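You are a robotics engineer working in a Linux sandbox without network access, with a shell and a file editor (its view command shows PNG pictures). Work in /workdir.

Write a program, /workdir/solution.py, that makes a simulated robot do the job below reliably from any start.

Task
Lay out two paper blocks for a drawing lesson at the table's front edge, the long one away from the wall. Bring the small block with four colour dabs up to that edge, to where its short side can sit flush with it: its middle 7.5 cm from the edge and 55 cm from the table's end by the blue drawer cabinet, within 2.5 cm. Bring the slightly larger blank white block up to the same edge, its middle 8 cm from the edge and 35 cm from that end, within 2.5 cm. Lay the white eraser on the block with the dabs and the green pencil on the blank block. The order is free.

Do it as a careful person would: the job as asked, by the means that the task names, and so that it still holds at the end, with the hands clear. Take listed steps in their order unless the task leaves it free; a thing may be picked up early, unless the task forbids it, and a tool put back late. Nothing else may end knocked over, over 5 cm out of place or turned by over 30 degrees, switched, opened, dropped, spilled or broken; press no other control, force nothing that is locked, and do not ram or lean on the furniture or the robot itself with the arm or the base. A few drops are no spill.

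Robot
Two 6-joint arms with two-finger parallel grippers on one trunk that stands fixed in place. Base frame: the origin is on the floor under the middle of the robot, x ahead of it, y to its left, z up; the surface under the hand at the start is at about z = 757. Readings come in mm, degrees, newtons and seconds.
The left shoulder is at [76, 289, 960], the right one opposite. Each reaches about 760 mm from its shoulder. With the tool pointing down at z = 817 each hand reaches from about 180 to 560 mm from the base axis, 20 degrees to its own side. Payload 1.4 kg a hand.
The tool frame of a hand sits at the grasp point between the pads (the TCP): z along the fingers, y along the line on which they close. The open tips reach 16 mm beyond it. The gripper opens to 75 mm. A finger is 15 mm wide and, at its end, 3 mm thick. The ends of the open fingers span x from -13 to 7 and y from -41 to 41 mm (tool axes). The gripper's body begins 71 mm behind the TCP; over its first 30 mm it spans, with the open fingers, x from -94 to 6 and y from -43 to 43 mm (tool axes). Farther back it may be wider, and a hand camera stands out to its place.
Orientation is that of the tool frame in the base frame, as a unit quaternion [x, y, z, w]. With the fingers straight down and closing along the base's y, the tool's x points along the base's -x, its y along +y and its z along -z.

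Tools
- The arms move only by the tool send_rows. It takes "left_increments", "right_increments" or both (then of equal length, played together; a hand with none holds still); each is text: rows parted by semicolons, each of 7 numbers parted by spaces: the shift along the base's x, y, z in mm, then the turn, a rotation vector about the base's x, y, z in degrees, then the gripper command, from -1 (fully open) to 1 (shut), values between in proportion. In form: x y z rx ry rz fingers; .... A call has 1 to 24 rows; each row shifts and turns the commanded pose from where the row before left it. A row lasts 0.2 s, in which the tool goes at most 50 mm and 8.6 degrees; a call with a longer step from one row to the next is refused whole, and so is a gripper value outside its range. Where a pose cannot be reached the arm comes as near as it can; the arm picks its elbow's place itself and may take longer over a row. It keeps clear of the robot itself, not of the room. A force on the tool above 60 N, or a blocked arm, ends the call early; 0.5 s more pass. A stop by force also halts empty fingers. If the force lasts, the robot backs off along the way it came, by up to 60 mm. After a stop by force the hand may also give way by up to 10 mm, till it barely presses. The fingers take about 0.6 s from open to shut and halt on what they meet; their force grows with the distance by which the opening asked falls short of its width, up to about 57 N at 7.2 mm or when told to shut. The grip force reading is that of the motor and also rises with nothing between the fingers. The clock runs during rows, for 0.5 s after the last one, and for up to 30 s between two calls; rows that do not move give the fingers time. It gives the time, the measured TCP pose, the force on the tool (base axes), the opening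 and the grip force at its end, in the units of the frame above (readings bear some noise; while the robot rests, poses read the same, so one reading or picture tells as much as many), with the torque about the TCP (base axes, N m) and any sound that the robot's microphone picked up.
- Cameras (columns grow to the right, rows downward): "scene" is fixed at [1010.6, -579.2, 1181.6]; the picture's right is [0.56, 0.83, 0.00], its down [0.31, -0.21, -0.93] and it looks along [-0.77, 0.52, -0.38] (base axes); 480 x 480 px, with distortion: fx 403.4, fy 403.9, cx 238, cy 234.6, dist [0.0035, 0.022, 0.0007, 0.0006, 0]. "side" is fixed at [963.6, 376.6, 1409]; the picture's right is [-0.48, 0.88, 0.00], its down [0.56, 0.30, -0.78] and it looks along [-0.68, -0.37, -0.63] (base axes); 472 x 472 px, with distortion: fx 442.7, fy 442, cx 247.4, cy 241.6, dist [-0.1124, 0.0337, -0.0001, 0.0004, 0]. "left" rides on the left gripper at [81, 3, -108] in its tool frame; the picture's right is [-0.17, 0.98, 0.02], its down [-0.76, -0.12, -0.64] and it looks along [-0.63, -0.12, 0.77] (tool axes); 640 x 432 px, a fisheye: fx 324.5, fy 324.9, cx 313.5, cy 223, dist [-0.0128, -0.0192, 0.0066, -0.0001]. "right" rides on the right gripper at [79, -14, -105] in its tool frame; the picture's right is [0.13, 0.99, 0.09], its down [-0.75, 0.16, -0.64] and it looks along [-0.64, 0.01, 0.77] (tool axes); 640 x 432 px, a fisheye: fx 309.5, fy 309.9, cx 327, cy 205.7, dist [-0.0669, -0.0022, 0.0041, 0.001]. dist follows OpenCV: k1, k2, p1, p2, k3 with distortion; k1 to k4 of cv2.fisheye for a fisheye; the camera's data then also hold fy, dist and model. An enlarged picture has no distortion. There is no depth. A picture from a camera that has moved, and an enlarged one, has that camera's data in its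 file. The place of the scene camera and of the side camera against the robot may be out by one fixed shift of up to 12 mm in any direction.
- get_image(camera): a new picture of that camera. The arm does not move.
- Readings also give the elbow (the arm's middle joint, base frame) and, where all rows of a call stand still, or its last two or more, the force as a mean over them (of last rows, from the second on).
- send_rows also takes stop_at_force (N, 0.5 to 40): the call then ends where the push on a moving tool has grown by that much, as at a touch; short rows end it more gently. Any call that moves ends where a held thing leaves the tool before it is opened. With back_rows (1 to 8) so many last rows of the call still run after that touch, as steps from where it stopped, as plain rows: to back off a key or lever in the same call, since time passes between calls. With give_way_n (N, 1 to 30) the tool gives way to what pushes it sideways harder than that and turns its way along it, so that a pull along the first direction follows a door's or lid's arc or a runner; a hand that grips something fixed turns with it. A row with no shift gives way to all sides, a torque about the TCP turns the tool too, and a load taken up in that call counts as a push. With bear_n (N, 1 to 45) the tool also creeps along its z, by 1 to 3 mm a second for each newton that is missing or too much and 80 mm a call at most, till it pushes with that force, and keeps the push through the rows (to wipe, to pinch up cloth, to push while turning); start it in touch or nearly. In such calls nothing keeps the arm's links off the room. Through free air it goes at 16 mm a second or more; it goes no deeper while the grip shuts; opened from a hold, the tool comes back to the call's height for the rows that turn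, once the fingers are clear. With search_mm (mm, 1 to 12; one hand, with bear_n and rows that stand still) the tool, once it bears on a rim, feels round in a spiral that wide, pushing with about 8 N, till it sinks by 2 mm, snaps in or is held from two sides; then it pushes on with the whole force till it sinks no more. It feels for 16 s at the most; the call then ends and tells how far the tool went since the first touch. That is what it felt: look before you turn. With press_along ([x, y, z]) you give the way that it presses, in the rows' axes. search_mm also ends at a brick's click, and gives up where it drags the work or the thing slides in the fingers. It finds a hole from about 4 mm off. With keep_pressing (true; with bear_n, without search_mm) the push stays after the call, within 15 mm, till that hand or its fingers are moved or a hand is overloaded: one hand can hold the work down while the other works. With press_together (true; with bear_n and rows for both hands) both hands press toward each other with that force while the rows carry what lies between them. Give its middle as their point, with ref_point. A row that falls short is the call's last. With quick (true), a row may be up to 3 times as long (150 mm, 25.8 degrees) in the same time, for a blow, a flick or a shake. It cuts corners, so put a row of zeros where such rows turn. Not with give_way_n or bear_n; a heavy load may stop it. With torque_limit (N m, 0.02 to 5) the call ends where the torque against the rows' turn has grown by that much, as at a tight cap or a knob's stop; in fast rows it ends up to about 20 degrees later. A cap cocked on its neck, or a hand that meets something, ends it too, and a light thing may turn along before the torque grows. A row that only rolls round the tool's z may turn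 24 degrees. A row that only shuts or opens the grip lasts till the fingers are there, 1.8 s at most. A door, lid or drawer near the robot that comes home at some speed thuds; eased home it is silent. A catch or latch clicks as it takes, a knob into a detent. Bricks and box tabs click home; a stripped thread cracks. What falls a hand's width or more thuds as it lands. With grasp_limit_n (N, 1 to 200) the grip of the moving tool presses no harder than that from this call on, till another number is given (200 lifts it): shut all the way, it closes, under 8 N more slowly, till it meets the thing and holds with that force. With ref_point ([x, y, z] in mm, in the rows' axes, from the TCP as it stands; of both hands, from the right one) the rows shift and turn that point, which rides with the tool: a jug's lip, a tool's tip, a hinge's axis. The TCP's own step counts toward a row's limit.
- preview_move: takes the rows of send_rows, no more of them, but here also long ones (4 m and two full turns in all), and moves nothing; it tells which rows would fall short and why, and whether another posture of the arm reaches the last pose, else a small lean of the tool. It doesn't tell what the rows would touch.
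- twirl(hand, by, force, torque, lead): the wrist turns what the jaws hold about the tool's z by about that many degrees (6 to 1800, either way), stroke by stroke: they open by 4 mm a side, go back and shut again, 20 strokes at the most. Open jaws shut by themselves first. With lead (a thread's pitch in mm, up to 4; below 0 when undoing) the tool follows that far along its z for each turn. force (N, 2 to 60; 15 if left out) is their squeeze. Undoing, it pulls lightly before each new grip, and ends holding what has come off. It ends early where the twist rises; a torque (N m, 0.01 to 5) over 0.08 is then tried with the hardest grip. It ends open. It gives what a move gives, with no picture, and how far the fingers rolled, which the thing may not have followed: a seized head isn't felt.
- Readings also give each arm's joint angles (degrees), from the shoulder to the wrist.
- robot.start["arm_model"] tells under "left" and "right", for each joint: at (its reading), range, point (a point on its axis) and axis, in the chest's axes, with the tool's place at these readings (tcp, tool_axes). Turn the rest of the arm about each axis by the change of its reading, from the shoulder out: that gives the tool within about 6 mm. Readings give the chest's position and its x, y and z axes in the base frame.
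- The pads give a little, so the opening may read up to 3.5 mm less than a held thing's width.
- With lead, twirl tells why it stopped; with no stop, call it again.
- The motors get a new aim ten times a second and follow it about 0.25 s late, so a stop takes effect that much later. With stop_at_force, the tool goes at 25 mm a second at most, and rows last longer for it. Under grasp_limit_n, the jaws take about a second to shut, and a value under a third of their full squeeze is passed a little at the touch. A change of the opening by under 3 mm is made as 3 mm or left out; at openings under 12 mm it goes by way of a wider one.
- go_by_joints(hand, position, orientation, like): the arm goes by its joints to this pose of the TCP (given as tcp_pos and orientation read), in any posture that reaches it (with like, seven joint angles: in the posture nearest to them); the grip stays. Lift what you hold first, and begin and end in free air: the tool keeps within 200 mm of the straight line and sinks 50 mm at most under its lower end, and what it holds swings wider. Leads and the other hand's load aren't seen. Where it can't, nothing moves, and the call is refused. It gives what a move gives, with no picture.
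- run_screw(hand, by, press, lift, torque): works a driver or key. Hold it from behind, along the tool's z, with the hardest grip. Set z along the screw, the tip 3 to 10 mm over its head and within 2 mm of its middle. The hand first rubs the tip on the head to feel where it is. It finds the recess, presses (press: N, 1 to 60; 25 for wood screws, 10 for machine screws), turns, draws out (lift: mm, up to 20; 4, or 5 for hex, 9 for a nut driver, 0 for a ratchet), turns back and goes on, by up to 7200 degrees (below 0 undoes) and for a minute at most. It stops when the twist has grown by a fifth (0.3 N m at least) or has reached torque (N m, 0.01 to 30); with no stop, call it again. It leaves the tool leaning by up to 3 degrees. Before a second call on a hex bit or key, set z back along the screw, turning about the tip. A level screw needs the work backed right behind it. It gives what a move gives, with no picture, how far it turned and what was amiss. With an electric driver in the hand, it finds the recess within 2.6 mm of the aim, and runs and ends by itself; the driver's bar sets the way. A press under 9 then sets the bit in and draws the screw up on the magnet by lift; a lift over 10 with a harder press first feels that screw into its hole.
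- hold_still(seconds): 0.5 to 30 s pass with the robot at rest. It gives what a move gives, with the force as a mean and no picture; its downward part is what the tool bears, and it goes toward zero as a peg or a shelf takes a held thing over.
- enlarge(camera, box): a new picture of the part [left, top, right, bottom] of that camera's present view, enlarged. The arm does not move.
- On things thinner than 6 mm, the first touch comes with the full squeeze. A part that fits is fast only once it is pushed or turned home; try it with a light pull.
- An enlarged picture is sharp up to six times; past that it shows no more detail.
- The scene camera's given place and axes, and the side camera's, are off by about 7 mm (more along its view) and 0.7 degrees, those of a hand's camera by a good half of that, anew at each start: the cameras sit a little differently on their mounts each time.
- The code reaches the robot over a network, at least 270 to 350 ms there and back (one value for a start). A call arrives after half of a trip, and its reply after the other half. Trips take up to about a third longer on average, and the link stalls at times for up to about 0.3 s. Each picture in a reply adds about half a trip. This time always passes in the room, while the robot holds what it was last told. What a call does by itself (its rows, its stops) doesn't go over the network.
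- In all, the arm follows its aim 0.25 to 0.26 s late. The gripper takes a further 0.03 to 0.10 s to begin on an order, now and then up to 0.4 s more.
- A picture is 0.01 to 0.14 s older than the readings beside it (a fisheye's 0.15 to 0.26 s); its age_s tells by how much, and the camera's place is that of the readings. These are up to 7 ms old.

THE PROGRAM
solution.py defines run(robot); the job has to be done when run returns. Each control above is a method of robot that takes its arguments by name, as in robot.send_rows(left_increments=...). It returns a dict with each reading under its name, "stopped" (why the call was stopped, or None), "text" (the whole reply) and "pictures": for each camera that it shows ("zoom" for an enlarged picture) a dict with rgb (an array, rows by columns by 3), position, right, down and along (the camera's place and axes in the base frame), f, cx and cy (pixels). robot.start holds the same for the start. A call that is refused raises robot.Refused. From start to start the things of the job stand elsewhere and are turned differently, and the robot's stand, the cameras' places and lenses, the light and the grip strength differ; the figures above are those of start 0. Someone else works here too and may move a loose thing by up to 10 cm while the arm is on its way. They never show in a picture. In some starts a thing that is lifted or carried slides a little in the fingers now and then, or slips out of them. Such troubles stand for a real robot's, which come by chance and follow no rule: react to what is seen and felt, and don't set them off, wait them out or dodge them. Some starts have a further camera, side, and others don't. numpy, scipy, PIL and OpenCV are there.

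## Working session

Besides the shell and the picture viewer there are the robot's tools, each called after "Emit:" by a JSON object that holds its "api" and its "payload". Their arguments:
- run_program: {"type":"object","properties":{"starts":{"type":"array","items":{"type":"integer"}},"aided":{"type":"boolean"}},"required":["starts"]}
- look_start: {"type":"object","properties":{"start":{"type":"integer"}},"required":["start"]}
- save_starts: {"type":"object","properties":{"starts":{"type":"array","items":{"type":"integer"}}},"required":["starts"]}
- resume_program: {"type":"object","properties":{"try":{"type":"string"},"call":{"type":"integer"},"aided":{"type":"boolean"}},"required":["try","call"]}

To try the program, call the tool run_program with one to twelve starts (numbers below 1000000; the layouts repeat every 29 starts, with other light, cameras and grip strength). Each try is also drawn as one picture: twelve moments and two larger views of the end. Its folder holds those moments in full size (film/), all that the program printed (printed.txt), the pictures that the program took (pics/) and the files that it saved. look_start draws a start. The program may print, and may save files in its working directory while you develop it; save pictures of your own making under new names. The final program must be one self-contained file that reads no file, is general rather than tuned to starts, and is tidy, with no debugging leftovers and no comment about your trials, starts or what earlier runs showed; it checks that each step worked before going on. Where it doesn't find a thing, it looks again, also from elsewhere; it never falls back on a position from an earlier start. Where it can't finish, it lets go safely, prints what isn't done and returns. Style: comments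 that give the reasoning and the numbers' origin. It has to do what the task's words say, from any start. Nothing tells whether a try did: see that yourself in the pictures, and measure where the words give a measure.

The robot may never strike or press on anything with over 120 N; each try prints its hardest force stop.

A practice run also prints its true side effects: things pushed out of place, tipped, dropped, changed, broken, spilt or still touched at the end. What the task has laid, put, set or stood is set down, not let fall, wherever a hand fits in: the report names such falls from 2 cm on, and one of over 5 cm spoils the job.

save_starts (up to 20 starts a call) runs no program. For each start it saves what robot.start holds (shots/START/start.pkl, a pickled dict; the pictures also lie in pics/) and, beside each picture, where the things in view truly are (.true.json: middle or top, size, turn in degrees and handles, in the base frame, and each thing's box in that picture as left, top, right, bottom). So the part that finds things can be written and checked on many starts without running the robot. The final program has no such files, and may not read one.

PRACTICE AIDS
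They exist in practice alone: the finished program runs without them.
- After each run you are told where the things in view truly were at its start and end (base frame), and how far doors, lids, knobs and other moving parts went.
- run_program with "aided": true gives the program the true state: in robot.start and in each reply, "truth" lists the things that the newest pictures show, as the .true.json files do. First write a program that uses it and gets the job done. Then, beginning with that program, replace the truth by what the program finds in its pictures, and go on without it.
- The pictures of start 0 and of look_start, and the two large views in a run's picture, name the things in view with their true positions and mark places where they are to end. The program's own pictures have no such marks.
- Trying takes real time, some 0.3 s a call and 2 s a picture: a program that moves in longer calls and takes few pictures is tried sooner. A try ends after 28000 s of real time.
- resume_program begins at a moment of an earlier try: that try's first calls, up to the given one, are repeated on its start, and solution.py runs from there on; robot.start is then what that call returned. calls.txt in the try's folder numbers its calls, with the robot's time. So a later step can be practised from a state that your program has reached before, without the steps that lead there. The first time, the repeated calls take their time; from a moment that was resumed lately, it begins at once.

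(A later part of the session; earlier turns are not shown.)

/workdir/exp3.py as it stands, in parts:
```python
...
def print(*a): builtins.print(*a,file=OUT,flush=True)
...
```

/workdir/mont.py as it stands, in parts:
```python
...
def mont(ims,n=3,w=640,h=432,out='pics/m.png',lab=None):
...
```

```bash
cd /workdir && cat src/b_vision.py
```

```text
# ---------------------------------------------------------------------------------- pictures

def disc(radius):
    return cv2.getStructuringElement(cv2.MORPH_ELLIPSE, (2 * radius + 1, 2 * radius + 1))


def gripper_parts(gap):
    """Convex pieces, in tool axes, that cover the gripper in its own camera's picture."""
    parts = [[(x, y, z) for x in (-94, 6) for y in (-45, 45) for z in (-66, -130)]]
    tip = [(x, y, 16) for x in (-4, 4) for y in (0, 3)]
    neck = [(x, y, -8) for x in (-12, 6) for y in (0, 8)]
    root = [(6, 0, -66), (-10, 34, -52), (-40, 0, -66), (-40, 42, -66)]
    for sign in (1, -1):
        for piece in (tip + neck, neck + root):
            parts.append([(x, sign * (gap / 2 + y), z) for x, y, z in piece])
    return [np.array(part, float) for part in parts]


class Picture:
    """A hand camera's fisheye picture, with its edge points as rays in the camera's axes."""

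    def __init__(self, data, side, reading):
        self.side = side
        self.focal = np.array([data["f"], data["fy"]])
        self.centre = np.array([data["cx"], data["cy"]])
        self.lens = np.r_[np.asarray(data["dist"])[::-1], 1.0]
        self.joints = np.array(reading[f"{side}_joint angles"])
        tool = Rotation.from_quat(reading[f"{side}_orientation"]).as_matrix()
        self.given_position = np.array(data["position"], float)
        self.given_axes = np.array([data["right"], data["down"], data["along"]], float).T
        self.position, self.axes = self.given_position, self.given_axes  # set by the fit

        rgb = cv2.GaussianBlur(np.asarray(data["rgb"], np.float32), (0, 0), 1.0)
        self.free = self._free_area(rgb, np.array(reading[f"{side}_tcp_pos"]), tool,
                                    reading[f"{side}_finger_gap"])
        # The table is the bulk of what is bright; dividing by it removes light and colour cast.
        grey = rgb.mean(axis=2)
        bright = self.free & (grey > 0.75 * np.percentile(grey[self.free], 90))
        self.colour = rgb / np.median(rgb[bright], axis=0)
        self._find_edges(bright)

    def _free_area(self, rgb, tcp, tool, gap):
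        """Pixels that show neither the gripper nor the black rim round the lens's circle."""
        rows, columns = np.indices(rgb.shape[:2])
        radius = np.hypot(columns - self.centre[0], rows - self.centre[1])
        hidden = (radius > radius[rgb.max(axis=2) > 50].max() - 2).astype(np.uint8)
        for part in gripper_parts(gap):
            outline = cv2.convexHull(self.pixels(tcp + part @ tool.T).astype(np.int32))
            cv2.fillConvexPoly(hidden, outline, 1)
        return cv2.dilate(hidden, disc(9)) == 0  # 9 px: the mount's 4 mm at the fingertips

    def _find_edges(self, bright):
        # Paper is bluer than the table and the floor, so blue shows their edges best.
        level = np.log(self.colour[..., 2] + 0.3)
        du, dv = (cv2.Sobel(level, cv2.CV_32F, *order) / 8 for order in ((1, 0), (0, 1)))
        slope = np.hypot(du, dv)
        floor = max(0.003, 2.2 * np.median(slope[bright]))  # above the grain
        ridge = cv2.Canny((du * 1e4).astype(np.int16), (dv * 1e4).astype(np.int16),
                          floor * 1e4, floor * 1.6e4, L2gradient=True)
        self.slope = slope
        v, u = np.nonzero((ridge > 0) & self.free)
        pixel = np.c_[u, v].astype(float)
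        to_bright = unit(np.c_[du[v, u], dv[v, u]])
        self.strength = slope[v, u]
        before, after = (map_coordinates(slope, (pixel + step * to_bright).T[::-1], order=1,
                                         mode="nearest") for step in (-1, 1))
        bend = np.maximum(2 * self.strength - before - after, 1e-6)
        pixel += np.clip((after - before) / (2 * bend), -0.7, 0.7)[:, None] * to_bright
        self.edge_rays = self.rays(pixel)
        self.edge_rays_along = self.rays(pixel + to_bright[:, ::-1] * (-1, 1))
        # The table's top is wide and bright; its front face is a dimmer, narrow strip.
        top = cv2.morphologyEx(((self.colour.min(axis=2) > 0.7) & (slope < 0.03)).astype(np.uint8),
                               cv2.MORPH_OPEN, disc(6))
        self.bounds_top = self.sample(top, pixel + 6 * to_bright) > 0

    def rays(self, pixel):
        flat = (pixel - self.centre) / self.focal
        bent = np.linalg.norm(flat, axis=-1, keepdims=True)
        angle = bent
        for _ in range(8):
            angle = bent / np.polyval(self.lens, angle ** 2)
        return np.concatenate([unit(flat) * np.sin(angle), np.cos(angle)], axis=-1)

    def pixels(self, points):
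        ray = unit((points - self.position) @ self.axes)
        angle = np.minimum(np.arccos(np.clip(ray[..., 2:], -1, 1)), 1.5)  # beyond: out of view
        bent = angle * np.polyval(self.lens, angle ** 2)
        return self.centre + self.focal * unit(ray[..., :2]) * bent

    def on_plane(self, rays, z):
        """Where rays meet the level plane at z; those that miss it end far away."""
        way = rays @ self.axes.T
        length = (self.position[2] - z) / np.maximum(-way[..., 2:], 0.02)
        return self.position[:2] + way[..., :2] * length

    def edges_on_plane(self, z):
        """The edge points at z, and their directions with the brighter side to the left."""
        points = self.on_plane(self.edge_rays, z)
        return points, unit(self.on_plane(self.edge_rays_along, z) - points)

    @staticmethod
    def sample(image, pixel):
        """The image's values at pixels; 0 beyond its borders."""
        u, v = np.moveaxis(np.rint(pixel).astype(int), -1, 0)
        within = (u >= 0) & (v >= 0) & (u < image.shape[1]) & (v < image.shape[0])
        values = image[v * within, u * within]
        return values * (within if image.ndim == 2 else within[..., None])

    def shows(self, xy, z):
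        return self.sample(self.free, self.pixels(at_height(xy, z)))

    def colours(self, xy, z):
        """The colours at those of the points that are in view."""
        return self.sample(self.colour, self.pixels(at_height(xy[self.shows(xy, z)], z)))


def find_line(picture, segment, z, reach, slant, allowed=True):
    """The best straight edge within reach and slant of a segment, bright side to its left.

    Gives the rays to its two ends and its number of edge points, or None.
    """
    points, directions = picture.edges_on_plane(z)
    frame = Place(segment[0], heading(segment[1] - segment[0]))
    along, across = to_local(frame, points).T
    near = (allowed & (np.abs(across) < reach) & (along > 0) & (along < distance(*segment))
            & (np.abs(wrap(heading(directions) - frame.yaw, 360)) < slant + 20))
    if near.sum() < 12:
        return None
    rays, points, along = picture.edge_rays[near], points[near], along[near]
    # The rays to a straight edge lie in one plane, however wrong the camera's pose is.
    first, second = np.random.default_rng(0).integers(len(rays), size=(2, 300))
    fair = ((np.abs(wrap(heading(points[first] - points[second]) - frame.yaw)) < slant)
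            & (first != second))
    if not fair.any():
        return None
    planes = unit(np.cross(rays[first[fair]], rays[second[fair]]))
    members = np.abs(planes @ rays.T) * picture.focal[0] < 1.0
    best = members[np.argmax(members @ np.sqrt(picture.strength[near]))]
    if best.sum() < 12:
        return None
    plane = np.linalg.svd(rays[best], full_matrices=False)[2][2]
    ordered = rays[best][np.argsort(along[best])]
    ends = ordered[[len(ordered) // 8, -1 - len(ordered) // 8]]
    return unit(ends - np.outer(ends @ plane, plane)), int(best.sum())


def find_rectangles(picture, size, z, middle, reach, yaws, cell, count):
    """The count best places, within reach of middle, of a bright rectangle with its top at z.

    Gives (score, place) pairs. An outline seen whole scores 1, a hidden part adds nothing, and
    a missing edge or one that runs on past a corner takes from the score.
    """
    half, rim = np.ceil(np.broadcast_to(reach, 2) / cell).astype(int), int(size[0] / cell) + 2
    steps = [np.arange(-n - rim, n + rim + 1) * cell for n in half]
    grid = middle + np.stack(np.meshgrid(*steps, indexing="ij"), axis=-1)
    in_view = picture.shows(grid, z).astype(np.float32)
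    points, directions = picture.edges_on_plane(z)
    index = np.rint((points - grid[0, 0]) / cell).astype(int)
    on_grid = ((index >= 0) & (index < in_view.shape)).all(axis=1)
    index, headings = index[on_grid], heading(directions[on_grid])

    def edge_map(direction):
        hits = np.zeros_like(in_view)
        hits[tuple(index[np.abs(wrap(headings - direction, 360)) < 18].T)] = 1
        return cv2.dilate(hits, np.ones((3, 3))) * in_view

    def total(image, side, shares):
        offsets = np.rint((side[0] + np.outer(shares, side[1] - side[0])) / cell).astype(int) + rim
        return sum(image[i:i + 2 * half[0] + 1, j:j + 2 * half[1] + 1] for i, j in offsets)

    scores = []
    for yaw in yaws:
        score = 0
        for side in sides(Place(np.zeros(2), yaw), size):
            hits = edge_map(heading(side[1] - side[0]))
            score += total(1.5 * hits - 0.5 * in_view, side, np.linspace(0.12, 0.88, 10)) / 40
            score -= total(hits, side, (-0.3, -0.22, 1.22, 1.3)) / 25
        scores.append(score)
    scores, grid, found = np.array(scores), grid[rim:-rim, rim:-rim], []
    # The widened edges give each peak a flat top; smoothing finds its middle.
    smooth = gaussian_filter(scores, 1.0, mode="nearest")
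    for _ in range(count):
        peak = np.unravel_index(np.argmax(smooth), smooth.shape)
        found.append((float(scores[peak]), Place(grid[peak[1:]], float(yaws[peak[0]]))))
        smooth[:, np.linalg.norm(grid - grid[peak[1:]], axis=-1) < 0.6 * size[1]] = -1
    return found


def area_points(place, size, spacing):
    steps = [np.linspace(-extent / 2, extent / 2, int(extent / spacing) + 1) for extent in size[:2]]
    return to_base(place, np.stack(np.meshgrid(*steps), axis=-1).reshape(-1, 2))


def block_kind(picture, place, z):
    """DABBED or BLANK by the top's colours, "unclear" if too little shows, None if no block."""
    inner = area_points(place, (136, 92), 3)  # within either block
    colours = picture.colours(inner, z)
    if len(colours) < 0.3 * len(inner) or np.median(colours) < 0.55:
        return None
    # The four dabs cover about a twentieth of the top.
    painted = np.mean(1 - colours.min(axis=1) / colours.max(axis=1) > 0.3)
    if painted > 0.15:
        return None
    if painted > 0.008:
        return DABBED
    return BLANK if len(colours) > 0.93 * len(inner) else "unclear"


def find_eraser(picture, z, middle, reach):
    """The best whitish box with plain surroundings, lying flat or on its long side."""
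    length, width, height = SIZE[ERASER]
    found = []
    for size, handicap in (((length, width, height), 0.0), ((length, height, width), 0.15)):
        for score, place in find_rectangles(picture, size, z + size[2], middle, reach, 2.0, 4):
            top = picture.colours(area_points(place, np.multiply(size, 0.7), 3), z + size[2])
            around = area_points(place, np.add(size, 60), 4)
            around = picture.colours(around[outside_by(place, size, around) > 15], z)
            if score < 0.5 or len(top) == 0 or len(around) == 0:
                continue
            whitish = np.mean(top.min(axis=1) > np.maximum(0.75 * top.max(axis=1), 0.35))
            plain = np.mean(around.min(axis=1) > np.maximum(0.8 * around.max(axis=1), 0.45))
            if whitish > 0.7 and plain > 0.55:
                found.append((score - handicap, place, size))
    return max(found, key=lambda entry: entry[0], default=None)


def find_pencil(picture, z, on_table):
    """The place of a thin green rod at z with at least one end in view, or None."""
    red, green, blue = np.moveaxis(picture.colour, -1, 0)
    mask = picture.free & (green > 1.2 * red + 0.02) & (green > 1.03 * blue) & (green < 0.75)
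    v, u = np.nonzero(mask)
    points = picture.on_plane(picture.rays(np.c_[u, v]), z)
    labels = cv2.connectedComponents(cv2.dilate(mask.astype(np.uint8), disc(2)))[1][v, u]
    painted, found = SIZE[PENCIL][0] - PENCIL_POINT, []
    for label in np.flatnonzero(np.bincount(labels) >= 40):
        part = points[labels == label]
        for _ in range(2):  # take in what a finger or the lettering cuts off
            way = np.linalg.svd(part - part.mean(axis=0), full_matrices=False)[2][0]
            rod = Place(part.mean(axis=0), heading(way))
            part = points[outside_by(rod, (2 * painted, 16), points) < 0]
            if len(part) < 40:
                break
        along = to_local(rod, part)[:, 0]
        thickness = to_local(rod, points[labels == label])[:, 1].std()
        if (len(part) < 40 or thickness > 4 or not on_table(rod.xy)
                or not 0.55 * painted < np.ptp(along) < 1.2 * painted
                or len(np.unique(along // 5)) * 5 < 0.65 * np.ptp(along)):
            continue
        ends = np.array([along.min(), along.max()])
        beyond = [picture.colours(to_base(rod, [(end + sign * d, 0) for d in (4, 6, 8)]), z)
                  for end, sign in zip(ends, (-1, 1))]
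        seen = np.array([len(colours) == 3 for colours in beyond])
        if not seen.any() or (seen.all() and np.ptp(along) < 0.75 * painted):
            continue
        middle = (ends + (painted / 2, -painted / 2))[seen].mean()
        # Bare wood beyond one end marks the point, which adds to the length on that side.
        wood = [np.mean(c[:, 0] - c[:, 2]) if len(c) == 3 else 0.12 for c in beyond]
        middle += np.sign(wood[1] - wood[0]) * PENCIL_POINT / 2
        found.append((len(part), Place(to_base(rod, (middle, 0)), wrap(rod.yaw))))
    return max(found, key=lambda entry: entry[0])[1] if found else None
```

```bash
cd /workdir && cat src/c_world.py
```

```text
# ----------------------------------------------------------------------------------- the fit

class Fit:
    """Unknowns with Gaussian priors, solved against measurements by robust least squares."""

    def __init__(self):
        self.values, self.prior, self.spread = np.zeros(0), np.zeros(0), np.zeros(0)
        self.measurements = {}

    def unknowns(self, guess, spread):
        index = len(self.values) + np.arange(len(spread))
        guess = np.broadcast_to(guess, len(spread))
        self.values, self.prior = np.r_[self.values, guess], np.r_[self.prior, guess]
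        self.spread = np.r_[self.spread, spread]
        return index

    def measure(self, key, index, misfit):
        """Add misfit(values), in standard deviations, which depends on the unknowns in index."""
        self.measurements[key] = {"index": index, "misfit": misfit, "at": np.inf}

    def solve(self):
        for leniency in (100, 30, 10, 4, 3, 3):  # outliers lose their weight step by step
            matrix = np.diag(self.spread ** -2.0)
            pull = (self.prior - self.values) / self.spread ** 2
            for entry in self.measurements.values():
                index = entry["index"]
                if np.abs(self.values[index] - entry["at"]).max() > 1.0:
                    self._linearise(entry)
                misfit = entry["value"] + entry["slopes"] @ (self.values[index] - entry["at"])
                weighted = entry["slopes"].T / (1 + (misfit / leniency) ** 2)
                matrix[np.ix_(index, index)] += weighted @ entry["slopes"]
                pull[index] -= weighted @ misfit
            self.values = self.values + np.linalg.solve(matrix, pull)

    def _linearise(self, entry):
        entry["at"], entry["value"] = self.values[entry["index"]], entry["misfit"](self.values)
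        columns = []
        for i in entry["index"]:
            nudged = self.values.copy()
            nudged[i] += 0.01
            columns.append((entry["misfit"](nudged) - entry["value"]) / 0.01)
        entry["slopes"] = np.array(columns).T


class World:
    """What is known of the table, the things on it and the errors of the arms' readings."""

    # The table's front edge and cabinet end in table axes, each with the top to its left.
    EDGES = np.array([[[0, 0], [0, -1300]], [[600, 0], [0, 0]]], float)
    # Spreads of the joints' lasting error and of their play; the light wrist joints make most
    # of the tool's 2 to 6 degrees.
    JOINT_ERROR = (0.7, 0.7, 0.7, 2.5, 2.5, 2.5)
    JOINT_PLAY = (0.3, 0.3, 0.3, 1.0, 1.0, 1.0)

    def __init__(self, start):
        self.fit = Fit()
        # A loose first guess of the corner, yaw and height of a table that stands before the
        # robot; it only tells where to begin the search for the edges.
        self.table_index = self.fit.unknowns((270, 500, 0, 760), (100, 100, 10, 12))
        self.chains, self.arm_index, self.mount_index = {}, {}, {}
        for side in ("left", "right"):
            self.chains[side] = Chain(start, side)
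            self.arm_index[side] = self.fit.unknowns(0, self.JOINT_ERROR)
            self.mount_index[side] = self.fit.unknowns(0, (2.5,) * 3 + (0.3,) * 3)
        self.growth_index = {name: self.fit.unknowns(0, (1.5, 1.5)) for name in BLOCKS}
        self.block_index = {}  # x, y and yaw of each block since it last moved
        self.last_seen = {}  # places, in table axes, of things that are not in the fit
        self.play_index, self.lines = {}, {}  # by picture

    @property
    def table(self):
        return self._place(self.fit.values, self.table_index)

    @property
    def height(self):
        return self.fit.values[self.table_index[3]]

    @staticmethod
    def _place(values, index):
        return Place(values[index[:2]], values[index[2]])

    def place(self, name):
        """Where a thing was last seen or left, or None."""
        if name in self.block_index:
            return self._place(self.fit.values, self.block_index[name])
        if name in self.last_seen:
            xy, yaw = self.last_seen[name]
            return Place(to_base(self.table, xy), yaw + self.table.yaw)
        return None

    def note(self, name, place):
        """A thing is about here now; earlier pictures no longer tell its place."""
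        self.block_index.pop(name, None)
        self.last_seen[name] = Place(to_local(self.table, place.xy), place.yaw - self.table.yaw)

    def on_table(self, xy):
        """Whether a point is on the front part of the table, where the job's things lie."""
        inward, leftward = to_local(self.table, xy)
        return -10 < inward < 400 and -1100 < leftward < 10

    def _camera(self, values, picture):
        chain, mount = self.chains[picture.side], values[self.mount_index[picture.side]]
        joints = picture.joints[chain.real]
        error = values[self.arm_index[picture.side]] + values[self.play_index[picture]]
        (read, read_rot, _), (tcp, rot, _) = chain.forward(joints), chain.forward(joints + error)
        return (tcp + rot @ (read_rot.T @ (picture.given_position - read) + mount[:3]),
                rot @ turn(mount[3:]) @ read_rot.T @ picture.given_axes)

    def _misfit(self, values, picture):
        """By how many pixels the ends of the lines in a picture miss their edges."""
        position, camera_axes = self._camera(values, picture)
        misses = [np.zeros(0)]
        for name, index, number, rays in self.lines[picture]:
            place, z = self._place(values, index), values[self.table_index[3]]
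            if name in BLOCKS:
                size = SIZE[name][:2] + values[self.growth_index[name]]
                edge = at_height(sides(place, size)[number], z + SIZE[name][2])
            else:
                edge = at_height(to_base(place, self.EDGES[number]), z)
            misses.append(rays @ (unit(np.cross(*(edge - position))) @ camera_axes))
        return np.concatenate(misses) * picture.focal[0]

    def _refit(self, picture):
        index = [self.table_index, self.arm_index[picture.side], self.mount_index[picture.side],
                 self.play_index[picture], *self.growth_index.values(),
                 *(line[1] for line in self.lines[picture])]
        while True:
            self.fit.measure(picture, np.unique(np.concatenate(index)),
                             lambda values: self._misfit(values, picture) / 0.6)
            self.fit.solve()
            misses = np.abs(self._misfit(self.fit.values, picture))
            if misses.max(initial=0) < 2.5:
                break
            del self.lines[picture][np.argmax(misses) // 2]  # it belongs to something else
            DBG.append('dropped')
        picture.position, picture.axes = self._camera(self.fit.values, picture)

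    def see_table(self, picture, reach=25, slant=5):
        """Fit a picture to the table's edges; gives the numbers of those that it shows."""
        if picture not in self.play_index:
            self.play_index[picture] = self.fit.unknowns(0, self.JOINT_PLAY)
        picture.position, picture.axes = self._camera(self.fit.values, picture)
        # The table's edges are strong, and a block beside one must not pass for it.
        allowed = picture.bounds_top & (picture.strength > 0.03)
        points = picture.on_plane(picture.edge_rays, self.height)
        for name in BLOCKS:
            if self.place(name) is not None:
                allowed &= outside_by(self.place(name), SIZE[name], points) > 25
        self.lines[picture] = []
        for number, edge in enumerate(to_base(self.table, self.EDGES)):
            line = find_line(picture, edge, self.height, reach, slant, allowed)
            if line and line[1] > 60:
                self.lines[picture].append(("table", self.table_index, number, line[0]))
        self._refit(picture)
        return [line[2] for line in self.lines[picture]]

    def _search_areas(self, name):
        """Round a thing's last place as far as someone may have moved it, then everywhere."""
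        if self.place(name) is not None:
            yield self.place(name).xy, 130
        yield to_base(self.table, (190, -550)), (290, 580)

    def see_block(self, picture, name):
        """Find a block in a picture and add its sides to the fit; tells whether it is there."""
        z = self.height + SIZE[name][2]
        known, other = self.place(name), self.place(BLANK if name == DABBED else DABBED)
        for middle, reach in self._search_areas(name):
            for score, place in find_rectangles(picture, SIZE[name], z, middle, reach, 4.0, 3):
                if score < 0.4 or not self.on_table(place.xy):
                    continue
                kind = block_kind(picture, place, z)
                if (kind == "unclear" and known and distance(known.xy, place.xy) < 130
                        and not (other and distance(other.xy, place.xy) < 60)):
                    kind = name
                DBG.append((name, round(score, 2), kind, place))
                if kind == name and self._fit_block(picture, name, place):
                    return True
        return False

    def _fit_block(self, picture, name, place):
        index, known = self.block_index.get(name), self.place(name)
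        if known:
            place = Place(place.xy, known.yaw + wrap(place.yaw - known.yaw))
        lines = {number: find_line(picture, side, self.height + SIZE[name][2], 9, 8)
                 for number, side in enumerate(sides(place, SIZE[name]))}
        lines = {number: line[0] for number, line in lines.items() if line}
        if len(lines) < 2 or len({number % 2 for number in lines}) < 2:
            return False
        if index is None or distance(known.xy, place.xy) > 18 or abs(place.yaw - known.yaw) > 8:
            index = self.fit.unknowns(np.r_[place.xy, place.yaw], (50, 50, 20))
        self.lines[picture] += [(name, index, *line) for line in lines.items()]
        self._refit(picture)
        if len({line[2] % 2 for line in self.lines[picture] if line[1] is index}) < 2:
            return False
        self.block_index[name] = index
        return True

    def support(self, xy):
        """The block that a point lies over, or None."""
        for name in BLOCKS:
            if self.place(name) and outside_by(self.place(name), SIZE[name], xy) < 0:
                return name
        return None

    def surface(self, xy):
        block = self.support(xy)
        return self.height + (SIZE[block][2] if block else 0)

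    def see_item(self, picture, name):
        """Find the eraser or the pencil in a picture; tells whether it is there."""
        z = self.surface(self.place(name).xy) if self.place(name) else self.height
        for _ in range(2):  # once more if it proves to lie at the other level
            place = self._find_item(picture, name, z)
            if place is None:
                return False
            self.note(name, place)
            if self.surface(place.xy) == z:
                break
            z = self.surface(place.xy)
        return True

    def _find_item(self, picture, name, z):
        if name == PENCIL:
            return find_pencil(picture, z + SIZE[PENCIL][2] / 2, self.on_table)
        for middle, reach in self._search_areas(name):
            found = find_eraser(picture, z, middle, reach)
            DBG.append((name, found))
            if found and self.on_table(found[1].xy):
                return found[1]
        return None
```

```bash
cd /workdir && cat exp3.py; echo ------; cat replay.py; echo -----; cat mkdata.py
```

```text
import numpy as np, cv2, pickle
from scipy.spatial.transform import Rotation as Rot
np.set_printoptions(precision=1,suppress=True,linewidth=220)
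D=np.diag([-1.,1,-1])
def Rz(a): return Rot.from_euler('z',a,degrees=True).as_matrix()
def down(yaw=0,pitch=0): return Rot.from_euler('yz',[-pitch,yaw],degrees=True).as_matrix()@D
LOG=[]
import builtins
OUT=open('out.txt','w')
def print(*a): builtins.print(*a,file=OUT,flush=True)
class Arm:
    def __init__(s,robot,h):
        s.r=robot;s.h=h;s.read(robot.start);s.cp=s.p.copy();s.cR=s.R.copy();s.g=-1
    def read(s,r):
        h=s.h;s.p=np.array(r[h+'_tcp_pos']);s.R=Rot.from_quat(r[h+'_orientation']).as_matrix();s.F=np.array(r[h+'_wrist_force']);s.gap=r[h+'_finger_gap'];s.last=r
    def rows(s,rows,tag='',**k):
        r=s.r.send_rows(**{s.h+'_increments':';'.join(' '.join('%.3f'%v for v in x) for x in rows)},**k)
        for x in rows: s.cp=s.cp+x[:3]; s.cR=Rot.from_rotvec(x[3:6],degrees=True).as_matrix()@s.cR
        s.read(r)
        print(tag,'t',r['t'],'p',s.p,'err',s.p-s.cp,Rot.from_matrix(s.R@s.cR.T).as_rotvec(degrees=True),'F',s.F,'T',r[s.h+'_torque'],'gap',s.gap,r[s.h+'_gripper_force'],r['stopped'],list(r.get('pictures',{})))
        return r
    def go(s,p,R=None,g=None,step=35,tag='',still=0,**k):
        R=s.cR if R is None else R
        if g is not None: s.g=g
        d=np.array(p)-s.cp; w=Rot.from_matrix(R@s.cR.T).as_rotvec(degrees=True)
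        n=int(max(1,np.ceil(np.linalg.norm(d)/step),np.ceil(np.linalg.norm(w)/7))); n=min(n,24-still)
        return s.rows([np.r_[d/n,w/n,s.g]]*n+[np.r_[np.zeros(6),s.g]]*still,tag,**k)
    def pic(s,cam=None,tag=''):
        r=s.r.get_image(camera=cam or s.h); r['tag']=tag; r['hand']=s.h; r['state']={k:v for k,v in s.last.items() if k not in('pictures',)}; LOG.append(r); return r
def truth(r): return {t['name']:t for t in (r['truth']['things'] if isinstance(r['truth'],dict) else r['truth'])}
def run(robot):
    LOG.append(robot.start)
    try: main(robot)
    finally: pickle.dump(LOG,open('log.pkl','wb'))
from scipy.optimize import least_squares
J=[0,1,3,4,5,6]
class Kin:
    def __init__(s,start,hand):
        m=start['arm_model'][hand]; c=np.array(start['chest position'])
        s.at=np.array(m['at'])[J]; s.rng=np.array(m['range'])[J]; s.pt=np.array(m['point'])[J]+c
        s.ax=np.array(m['axis'])[J]; s.ax/=np.linalg.norm(s.ax,axis=1)[:,None]; s.tcp=np.array(m['tcp'])+c; s.R=np.array(m['tool_axes']).T
    def fk(s,q,jac=False):
        R=np.eye(3); t=np.zeros(3); A=[];P=[]
        for a,p,d in zip(s.ax,s.pt,np.radians(q-s.at)):
            A.append(R@a);P.append(R@p+t)
            r=Rot.from_rotvec(a*d).as_matrix(); t=t+R@(p-r@p); R=R@r
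        x=R@s.tcp+t
        if jac: return x,R@s.R,np.array(A),np.array(P)
        return x,R@s.R
    def ik(s,x,R,q0=None):
        def f(q):
            a,b=s.fk(q); return np.r_[a-x,np.degrees(Rot.from_matrix(b@R.T).as_rotvec())*3]
        o=least_squares(f,s.at if q0 is None else q0,bounds=s.rng.T); return o.x,np.abs(o.fun).max()
def lean_for(k,p,yaw,about_tool):
    rad=p[:2]-k.pt[0][:2]; rad/=np.linalg.norm(rad)
    for a in range(0,46,3):
        R=down(yaw,a) if about_tool else Rot.from_rotvec(np.array([rad[1],-rad[0],0])*a,degrees=True).as_matrix()@down(yaw)
        if k.ik(p+np.r_[rad*20,40],R)[1]<.5: return R,a
    return R,a
def bearing(k,p): d=p[:2]-k.pt[0][:2]; return np.degrees(np.arctan2(d[1],d[0]))
def wrap(a,m=180): return (a+m/2)%m-m/2
def touch(A,xy):
    lag=[]
    for i in range(25):
        A.go(A.cp+np.r_[(xy-A.p[:2])*(.6 if i<2 else 0),-4],tag='  down'); lag.append(A.p[2]-A.cp[2])
        if len(lag)>2 and lag[-1]-lag[-3]>5: return
def look(A,T,tag):
    r=A.pic(tag=tag); T.update(truth(r)); r['all']=dict(T); return r
def drag(A,T,name,goal,gyaw):
    for _ in range(2):
        b=T[name]; c=np.array(b['centre']); z=b['foot_top_z'][1]; by=wrap(b['yaw']+90)
        off=np.array([-25,0,0]); p=c+Rz(by)@off; p[2]=z+16; q=np.r_[goal,z+16]+Rz(gyaw)@off
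        yaw=bearing(A.k,p); R,a=lean_for(A.k,p,yaw,True); print('DRAG',name,c,by,goal,gyaw,'lean',a)
        A.go(p+[0,0,110 if _==0 else 55],R,g=1 if _==0 else -1,tag='hover',still=1); look(A,T,'hover '+name)
    A.go(p+[0,0,15],tag='pre'); touch(A,p[:2]); A.go(A.cp-[0,0,4],still=2,tag='press'); look(A,T,'press '+name)
    if np.linalg.norm(np.array(T[name]['centre'])-c)>12:
        print('MOVED',name,np.array(T[name]['centre'])-c); A.go(A.cp+[0,0,70]); return drag(A,T,name,goal,gyaw)
    p0=A.p.copy();R0=A.R.copy(); d=q-p; dy=gyaw-by; n=int(np.ceil(np.linalg.norm(d)/15))
    for i in range(1,n+4):
        f=min(1,i/n); want=p0+d*f; Rw=Rz(dy*f)@R0; e=want-A.p; e[2]=0
        A.go(A.cp+e,Rw@A.R.T@A.cR,step=10,tag='  drag')
        if i%4==0 or i==n+3: look(A,T,'drag '+name); print('   BLOCK moved',np.array(T[name]['centre'])-c,wrap(T[name]['yaw']-b['yaw']),'hand',A.p-p0,dy*f)
    A.go(np.r_[A.p[:2],A.p[2]-8],A.R,step=10,tag='unwind'); A.go(A.cp+[0,0,90],tag='up'); look(A,T,'after '+name)
    print('RESULT',name,np.array(T[name]['centre'][:2])-goal,wrap(T[name]['yaw']+90-gyaw),'of',d,dy)
def carry(A,T,name,onto,gap,pyaw):
    for _ in range(2):
        b=T[name]; p=np.array(b['centre']); p[2]=b['foot_top_z'][0]+16; br=bearing(A.k,p); yaw=br+wrap(b['yaw']-br)
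        R,a=lean_for(A.k,p,yaw,False); print('PICK',name,p,yaw,'lean',a)
        A.go(p+[0,0,110 if _==0 else 50],R,g=1 if _==0 else 1-gap/37.5,tag='hover',still=1); look(A,T,'hover '+name)
    A.go(p+[0,0,15],tag='pre'); touch(A,p[:2]); look(A,T,'at '+name)
    if np.linalg.norm(np.array(T[name]['centre'])[:2]-p[:2])>12:
        print('MOVED',name,np.array(T[name]['centre'])-p); A.go(A.cp+[0,0,70]); return carry(A,T,name,onto,gap,pyaw)
    A.go(A.cp,g=1,still=5,tag='shut',grasp_limit_n=20)
    A.go(A.cp+[0,0,55],step=15,tag='lift'); look(A,T,'held '+name); print('HELD',T[name],A.gap)
    o=T[onto]; q=np.array(o['centre']); q[2]=o['foot_top_z'][1]+16; br=bearing(A.k,q)
    y2=br+wrap(o['yaw']+90+pyaw-br)
    A.go(q+[0,0,30],Rz(y2-yaw)@R,step=20,tag='carry'); look(A,T,'over '+name);A.go(q+[0,0,12],tag='pre'); touch(A,q[:2]); A.go(A.cp,g=1-gap/37.5,still=3,tag='open'); A.go(A.cp+[0,0,100],step=20,tag='up'); look(A,T,'laid '+name)
    print('RESULT',name,np.array(T[name]['centre'])-T[onto]['centre'])
def main(robot):
    T=truth(robot.start); L=Arm(robot,'left'); R=Arm(robot,'right'); L.k=Kin(robot.start,'left'); R.k=Kin(robot.start,'right')
    t=T['painting table front']; a=t['yaw']+90; n,u=Rz(a)[:2,0],Rz(a)[:2,1]; c=np.array(t['top'][:2])-130*n+850*u
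    def at(l,e=60,z=1005): return np.r_[c+e*n-l*u,z]
    def home(A,s,tag): A.go(at(200 if s>0 else 850),down(0,0),g=1,still=2,tag='home'); look(A,T,tag)
    R.go([280,-330,1000],down(0,0),g=1,still=4)
    L.go([280,260,1005],down(0,0),g=1,still=4); look(L,T,'survey')
    L.go(at(450),down(-20,0),still=1); look(L,T,'survey')
    home(L,1,'survey'); home(R,-1,'survey')
    R.go(at(600),down(20,0),still=1); look(R,T,'survey'); R.go(at(850),down(0,0))
    drag(L,T,'sketch block',c+80*n-350*u,a); home(L,1,'home')
    drag(R,T,'postcard block',c+75*n-550*u,a)
    carry(R,T,'eraser','postcard block',45,0); home(R,-1,'home')
    carry(L,T,'sketching pencil','sketch block',32,-30)
    L.go(at(450,20),down(0,0),g=1,still=2,tag='s2'); look(L,T,'final')
------
import sys,pickle,glob,time,types,numpy as np,cv2,mont
np.set_printoptions(precision=1,suppress=True,linewidth=220)
S=types.ModuleType('S'); S.DBG=[]
exec(compile(''.join(open(f'src/{n}.py').read() for n in('a_head','b_vision','c_world')),'S','exec'),S.__dict__)
NM={S.BLANK:'sketch block',S.DABBED:'postcard block',S.ERASER:'eraser',S.PENCIL:'sketching pencil'}
def ttable(T):
    t=T['painting table front']; return S.Place(S.to_base(S.Place(np.array(t['top'][:2]),t['yaw']+90),(-130,850)),t['yaw']+90),t['top'][2]
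def draw(W,P,rgb,seen):
    im=rgb[...,::-1].copy()
    def seg(a,z,col): 
        u=P.pixels(S.at_height(np.linspace(a[0],a[1],40),z)); cv2.polylines(im,[np.int32(u*8)],False,col,1,cv2.LINE_AA,3)
    for e in S.to_base(W.table,W.EDGES): seg(e,W.height,(255,0,0))
    for n in NM:
        if W.place(n):
            for e in S.sides(W.place(n),S.SIZE[n]): seg(e,(W.height if n in S.BLOCKS else W.surface(W.place(n).xy))+S.SIZE[n][2],(0,200,0) if n in seen else (0,0,255))
    return im
def replay(f,verbose=False):
    L=pickle.load(open(f,'rb')); W=S.World(L[0]); ims=[];lab=[];first={'left':150,'right':60}; out=[]; t0=time.process_time(); pics=[]
    for i,r in enumerate(L[1:]):
        h=r['hand']; tag=r['tag']
        if tag.startswith(('held','over')): continue
        if tag.startswith(('drag','after','laid')):
            n=[k for k,v in NM.items() if tag.endswith(v)][0]; t=r['all'][NM[n]]; W.note(n,S.Place(np.array(t['centre'][:2])+5,t['yaw']+(90 if n in S.BLOCKS else 0)))
            if tag.startswith('drag'): continue
        S.DBG.clear(); P=S.Picture(r['pictures'][h],h,r['state']); pics.append((tag,P))
        e=W.see_table(P,first[h],15) if first[h] else W.see_table(P); first[h]=0
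        seen=[n for n in S.BLOCKS if W.see_block(P,n)]; seen+=[n for n in (S.ERASER,S.PENCIL) if W.see_item(P,n)]
        s=''; bad=False
        for n in NM:
            t=r['all'][NM[n]]
            if n in seen:
                p=W.place(n); d=p.xy-t['centre'][:2]; a=S.wrap(p.yaw-t['yaw']-(90 if n in S.BLOCKS else 0)); s+=' | %s %4.0f %4.0f %3.0f'%(n[:3],*d,a); bad|=np.linalg.norm(d)>16 or abs(a)>10
            else: s+=' | %s      -       '%n[:3]; bad|=tag.endswith(NM[n]) or tag=='final'
        if verbose or bad: out.append('%2d %s %-14s %-6s %s mis %.1f'%(i,h[0],tag[:14],e,s,np.abs(np.r_[0,W._misfit(W.fit.values,P)]).max()))
        if verbose>1 and bad: out+=['      '+str(d) for d in S.DBG]
        if verbose or bad: ims.append(draw(W,P,r['pictures'][h]['rgb'],seen)); lab.append(f'{f[5:-8]} {i} {tag}')
    tt,z=ttable(L[1]['all']); v=W.fit.values
    out.append(f'== {f[5:-8]} table {W.table.xy-tt.xy} {W.table.yaw-tt.yaw:.1f} z {W.height-z:.1f} L {v[W.arm_index["left"]]} R {v[W.arm_index["right"]]} grow {v[np.r_[tuple(W.growth_index.values())]]} play {np.array([v[i] for i in W.play_index.values()]).std(0).round(2).tolist()} {time.process_time()-t0:.0f}s')
    return out,ims,lab
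if __name__=='__main__':
    from multiprocessing import Pool
    cv2.setNumThreads(1)
    v=int(sys.argv[1]); F=[f for a in sys.argv[2:] for f in sorted(glob.glob(f'runs/{a}/log.pkl'))]; I=[];Lb=[]
    for o,i,l in Pool(2).starmap(replay,[(f,v) for f in F]): print('\n'.join(o)); I+=i;Lb+=l
    if I: mont.mont(I[:20],4,480,324,lab=Lb)
-----
from replay import *
def one(f):
    L=pickle.load(open(f,'rb')); W=S.World(L[0]); first={'left':150,'right':60}; pics=[]; last={}
    for i,r in enumerate(L[1:]):
        h=r['hand']; tag=r['tag']; P=S.Picture(r['pictures'][h],h,r['state']); pics.append((i,P))
        for n in S.BLOCKS:
            t=r['all'][NM[n]]
            if last.get(n)!=(t['centre'],t['yaw']): last[n]=(t['centre'],t['yaw']); W.note(n,S.Place(np.array(t['centre'][:2]),t['yaw']+90))
        if i==0: W.last_seen.clear(); last={}
        e=W.see_table(P,first[h],15) if first[h] else W.see_table(P); first[h]=0
        for n in S.BLOCKS:
            t=r['all'][NM[n]]
            sc,pl=S.find_rectangles(P,S.SIZE[n],W.height+8,np.array(t['centre'][:2]),30,t['yaw']+90+np.arange(-12,13,4),4.,1)[0]
            if sc>.4: W._fit_block(P,n,pl)
    v=W.fit.values; tt,z=ttable(L[1]['all'])
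    pickle.dump(dict(table=tuple(W.table),z=W.height,cams={i:W._camera(v,P) for i,P in pics},err={i:v[W.arm_index[P.side]]+v[W.play_index[P]] for i,P in pics},n={i:len(W.lines[P]) for i,P in pics}),open(f[:-7]+'cal.pkl','wb'))
    return f'{f[5:-8]} tab {W.table.xy-tt.xy} {W.table.yaw-tt.yaw:.1f} z {W.height-z:.1f} L {v[W.arm_index["left"]]} R {v[W.arm_index["right"]]} grow {v[np.r_[tuple(W.growth_index.values())]]} play {np.array([v[i] for i in W.play_index.values()]).std(0)} drop {S.DBG.count("dropped")}'
if __name__=='__main__':
    from multiprocessing import Pool
    cv2.setNumThreads(1)
    for o in Pool(2,maxtasksperchild=1).map(one,sorted(glob.glob('runs/00[45]_*/log.pkl')),1): print(o)
```

```bash
cd /workdir && cat mont.py && export OMP_NUM_THREADS=1 OPENBLAS_NUM_THREADS=1 && python3 -c "
import pickle,mont
L=pickle.load(open('runs/005_start24/log.pkl','rb'))
I=[];Lb=[]
for i,r in enumerate(L[1:]):
    print(i,r['hand'],r['tag'],end='; ')
    if r['tag'].startswith('drag'): continue
    I.append(r['pictures'][r['hand']]['rgb'][...,::-1].copy());Lb.append(f'{i} {r[\"tag\"]}')
mont.mont(I[:30],5,400,270,lab=Lb)
"
```

```text
import sys,cv2,numpy as np
def mont(ims,n=3,w=640,h=432,out='pics/m.png',lab=None):
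    T=[]
    for k,i in enumerate(ims):
        name=i if isinstance(i,str) else ''
        i=cv2.imread(i) if isinstance(i,str) else i
        if i.ndim==2: i=cv2.cvtColor(i,cv2.COLOR_GRAY2BGR)
        s=min(w/i.shape[1],h/i.shape[0]); i=cv2.resize(i,None,fx=s,fy=s,interpolation=cv2.INTER_AREA if s<1 else cv2.INTER_CUBIC); t=np.zeros((h,w,3),np.uint8); t[:i.shape[0],:i.shape[1]]=i[:h,:w]
        cv2.putText(t,str(lab[k]) if lab else name.split('/')[-1],(4,14),0,.5,(0,0,255)); T.append(t)
    while len(T)%n: T.append(np.zeros((h,w,3),np.uint8))
    cv2.imwrite(out,np.vstack([np.hstack(T[i:i+n]) for i in range(0,len(T),n)]))
if __name__=='__main__': mont(sys.argv[2:],int(sys.argv[1]))
0 left survey; 1 left survey; 2 left survey; 3 right survey; 4 right survey; 5 left hover sketch block; 6 left hover sketch block; 7 left press sketch block; 8 left drag sketch block; 9 left drag sketch block; 10 left drag sketch block; 11 left drag sketch block; 12 left after sketch block; 13 left home; 14 right hover postcard block; 15 right hover postcard block; 16 right press postcard block; 17 right hover postcard block; 18 right hover postcard block; 19 right press postcard block; 20 right drag postcard block; 21 right drag postcard block; 22 right drag postcard block; 23 right drag postcard block; 24 right after postcard block; 25 right hover eraser; 26 right hover eraser; 27 right at eraser; 28 right held eraser; 29 right over eraser; 30 right laid eraser; 31 right home; 32 left hover sketching pencil; 33 left hover sketching pencil; 34 left at sketching pencil; 35 left held sketching pencil; 36 left over sketching pencil; 37 left laid sketching pencil; 38 left final; 
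```

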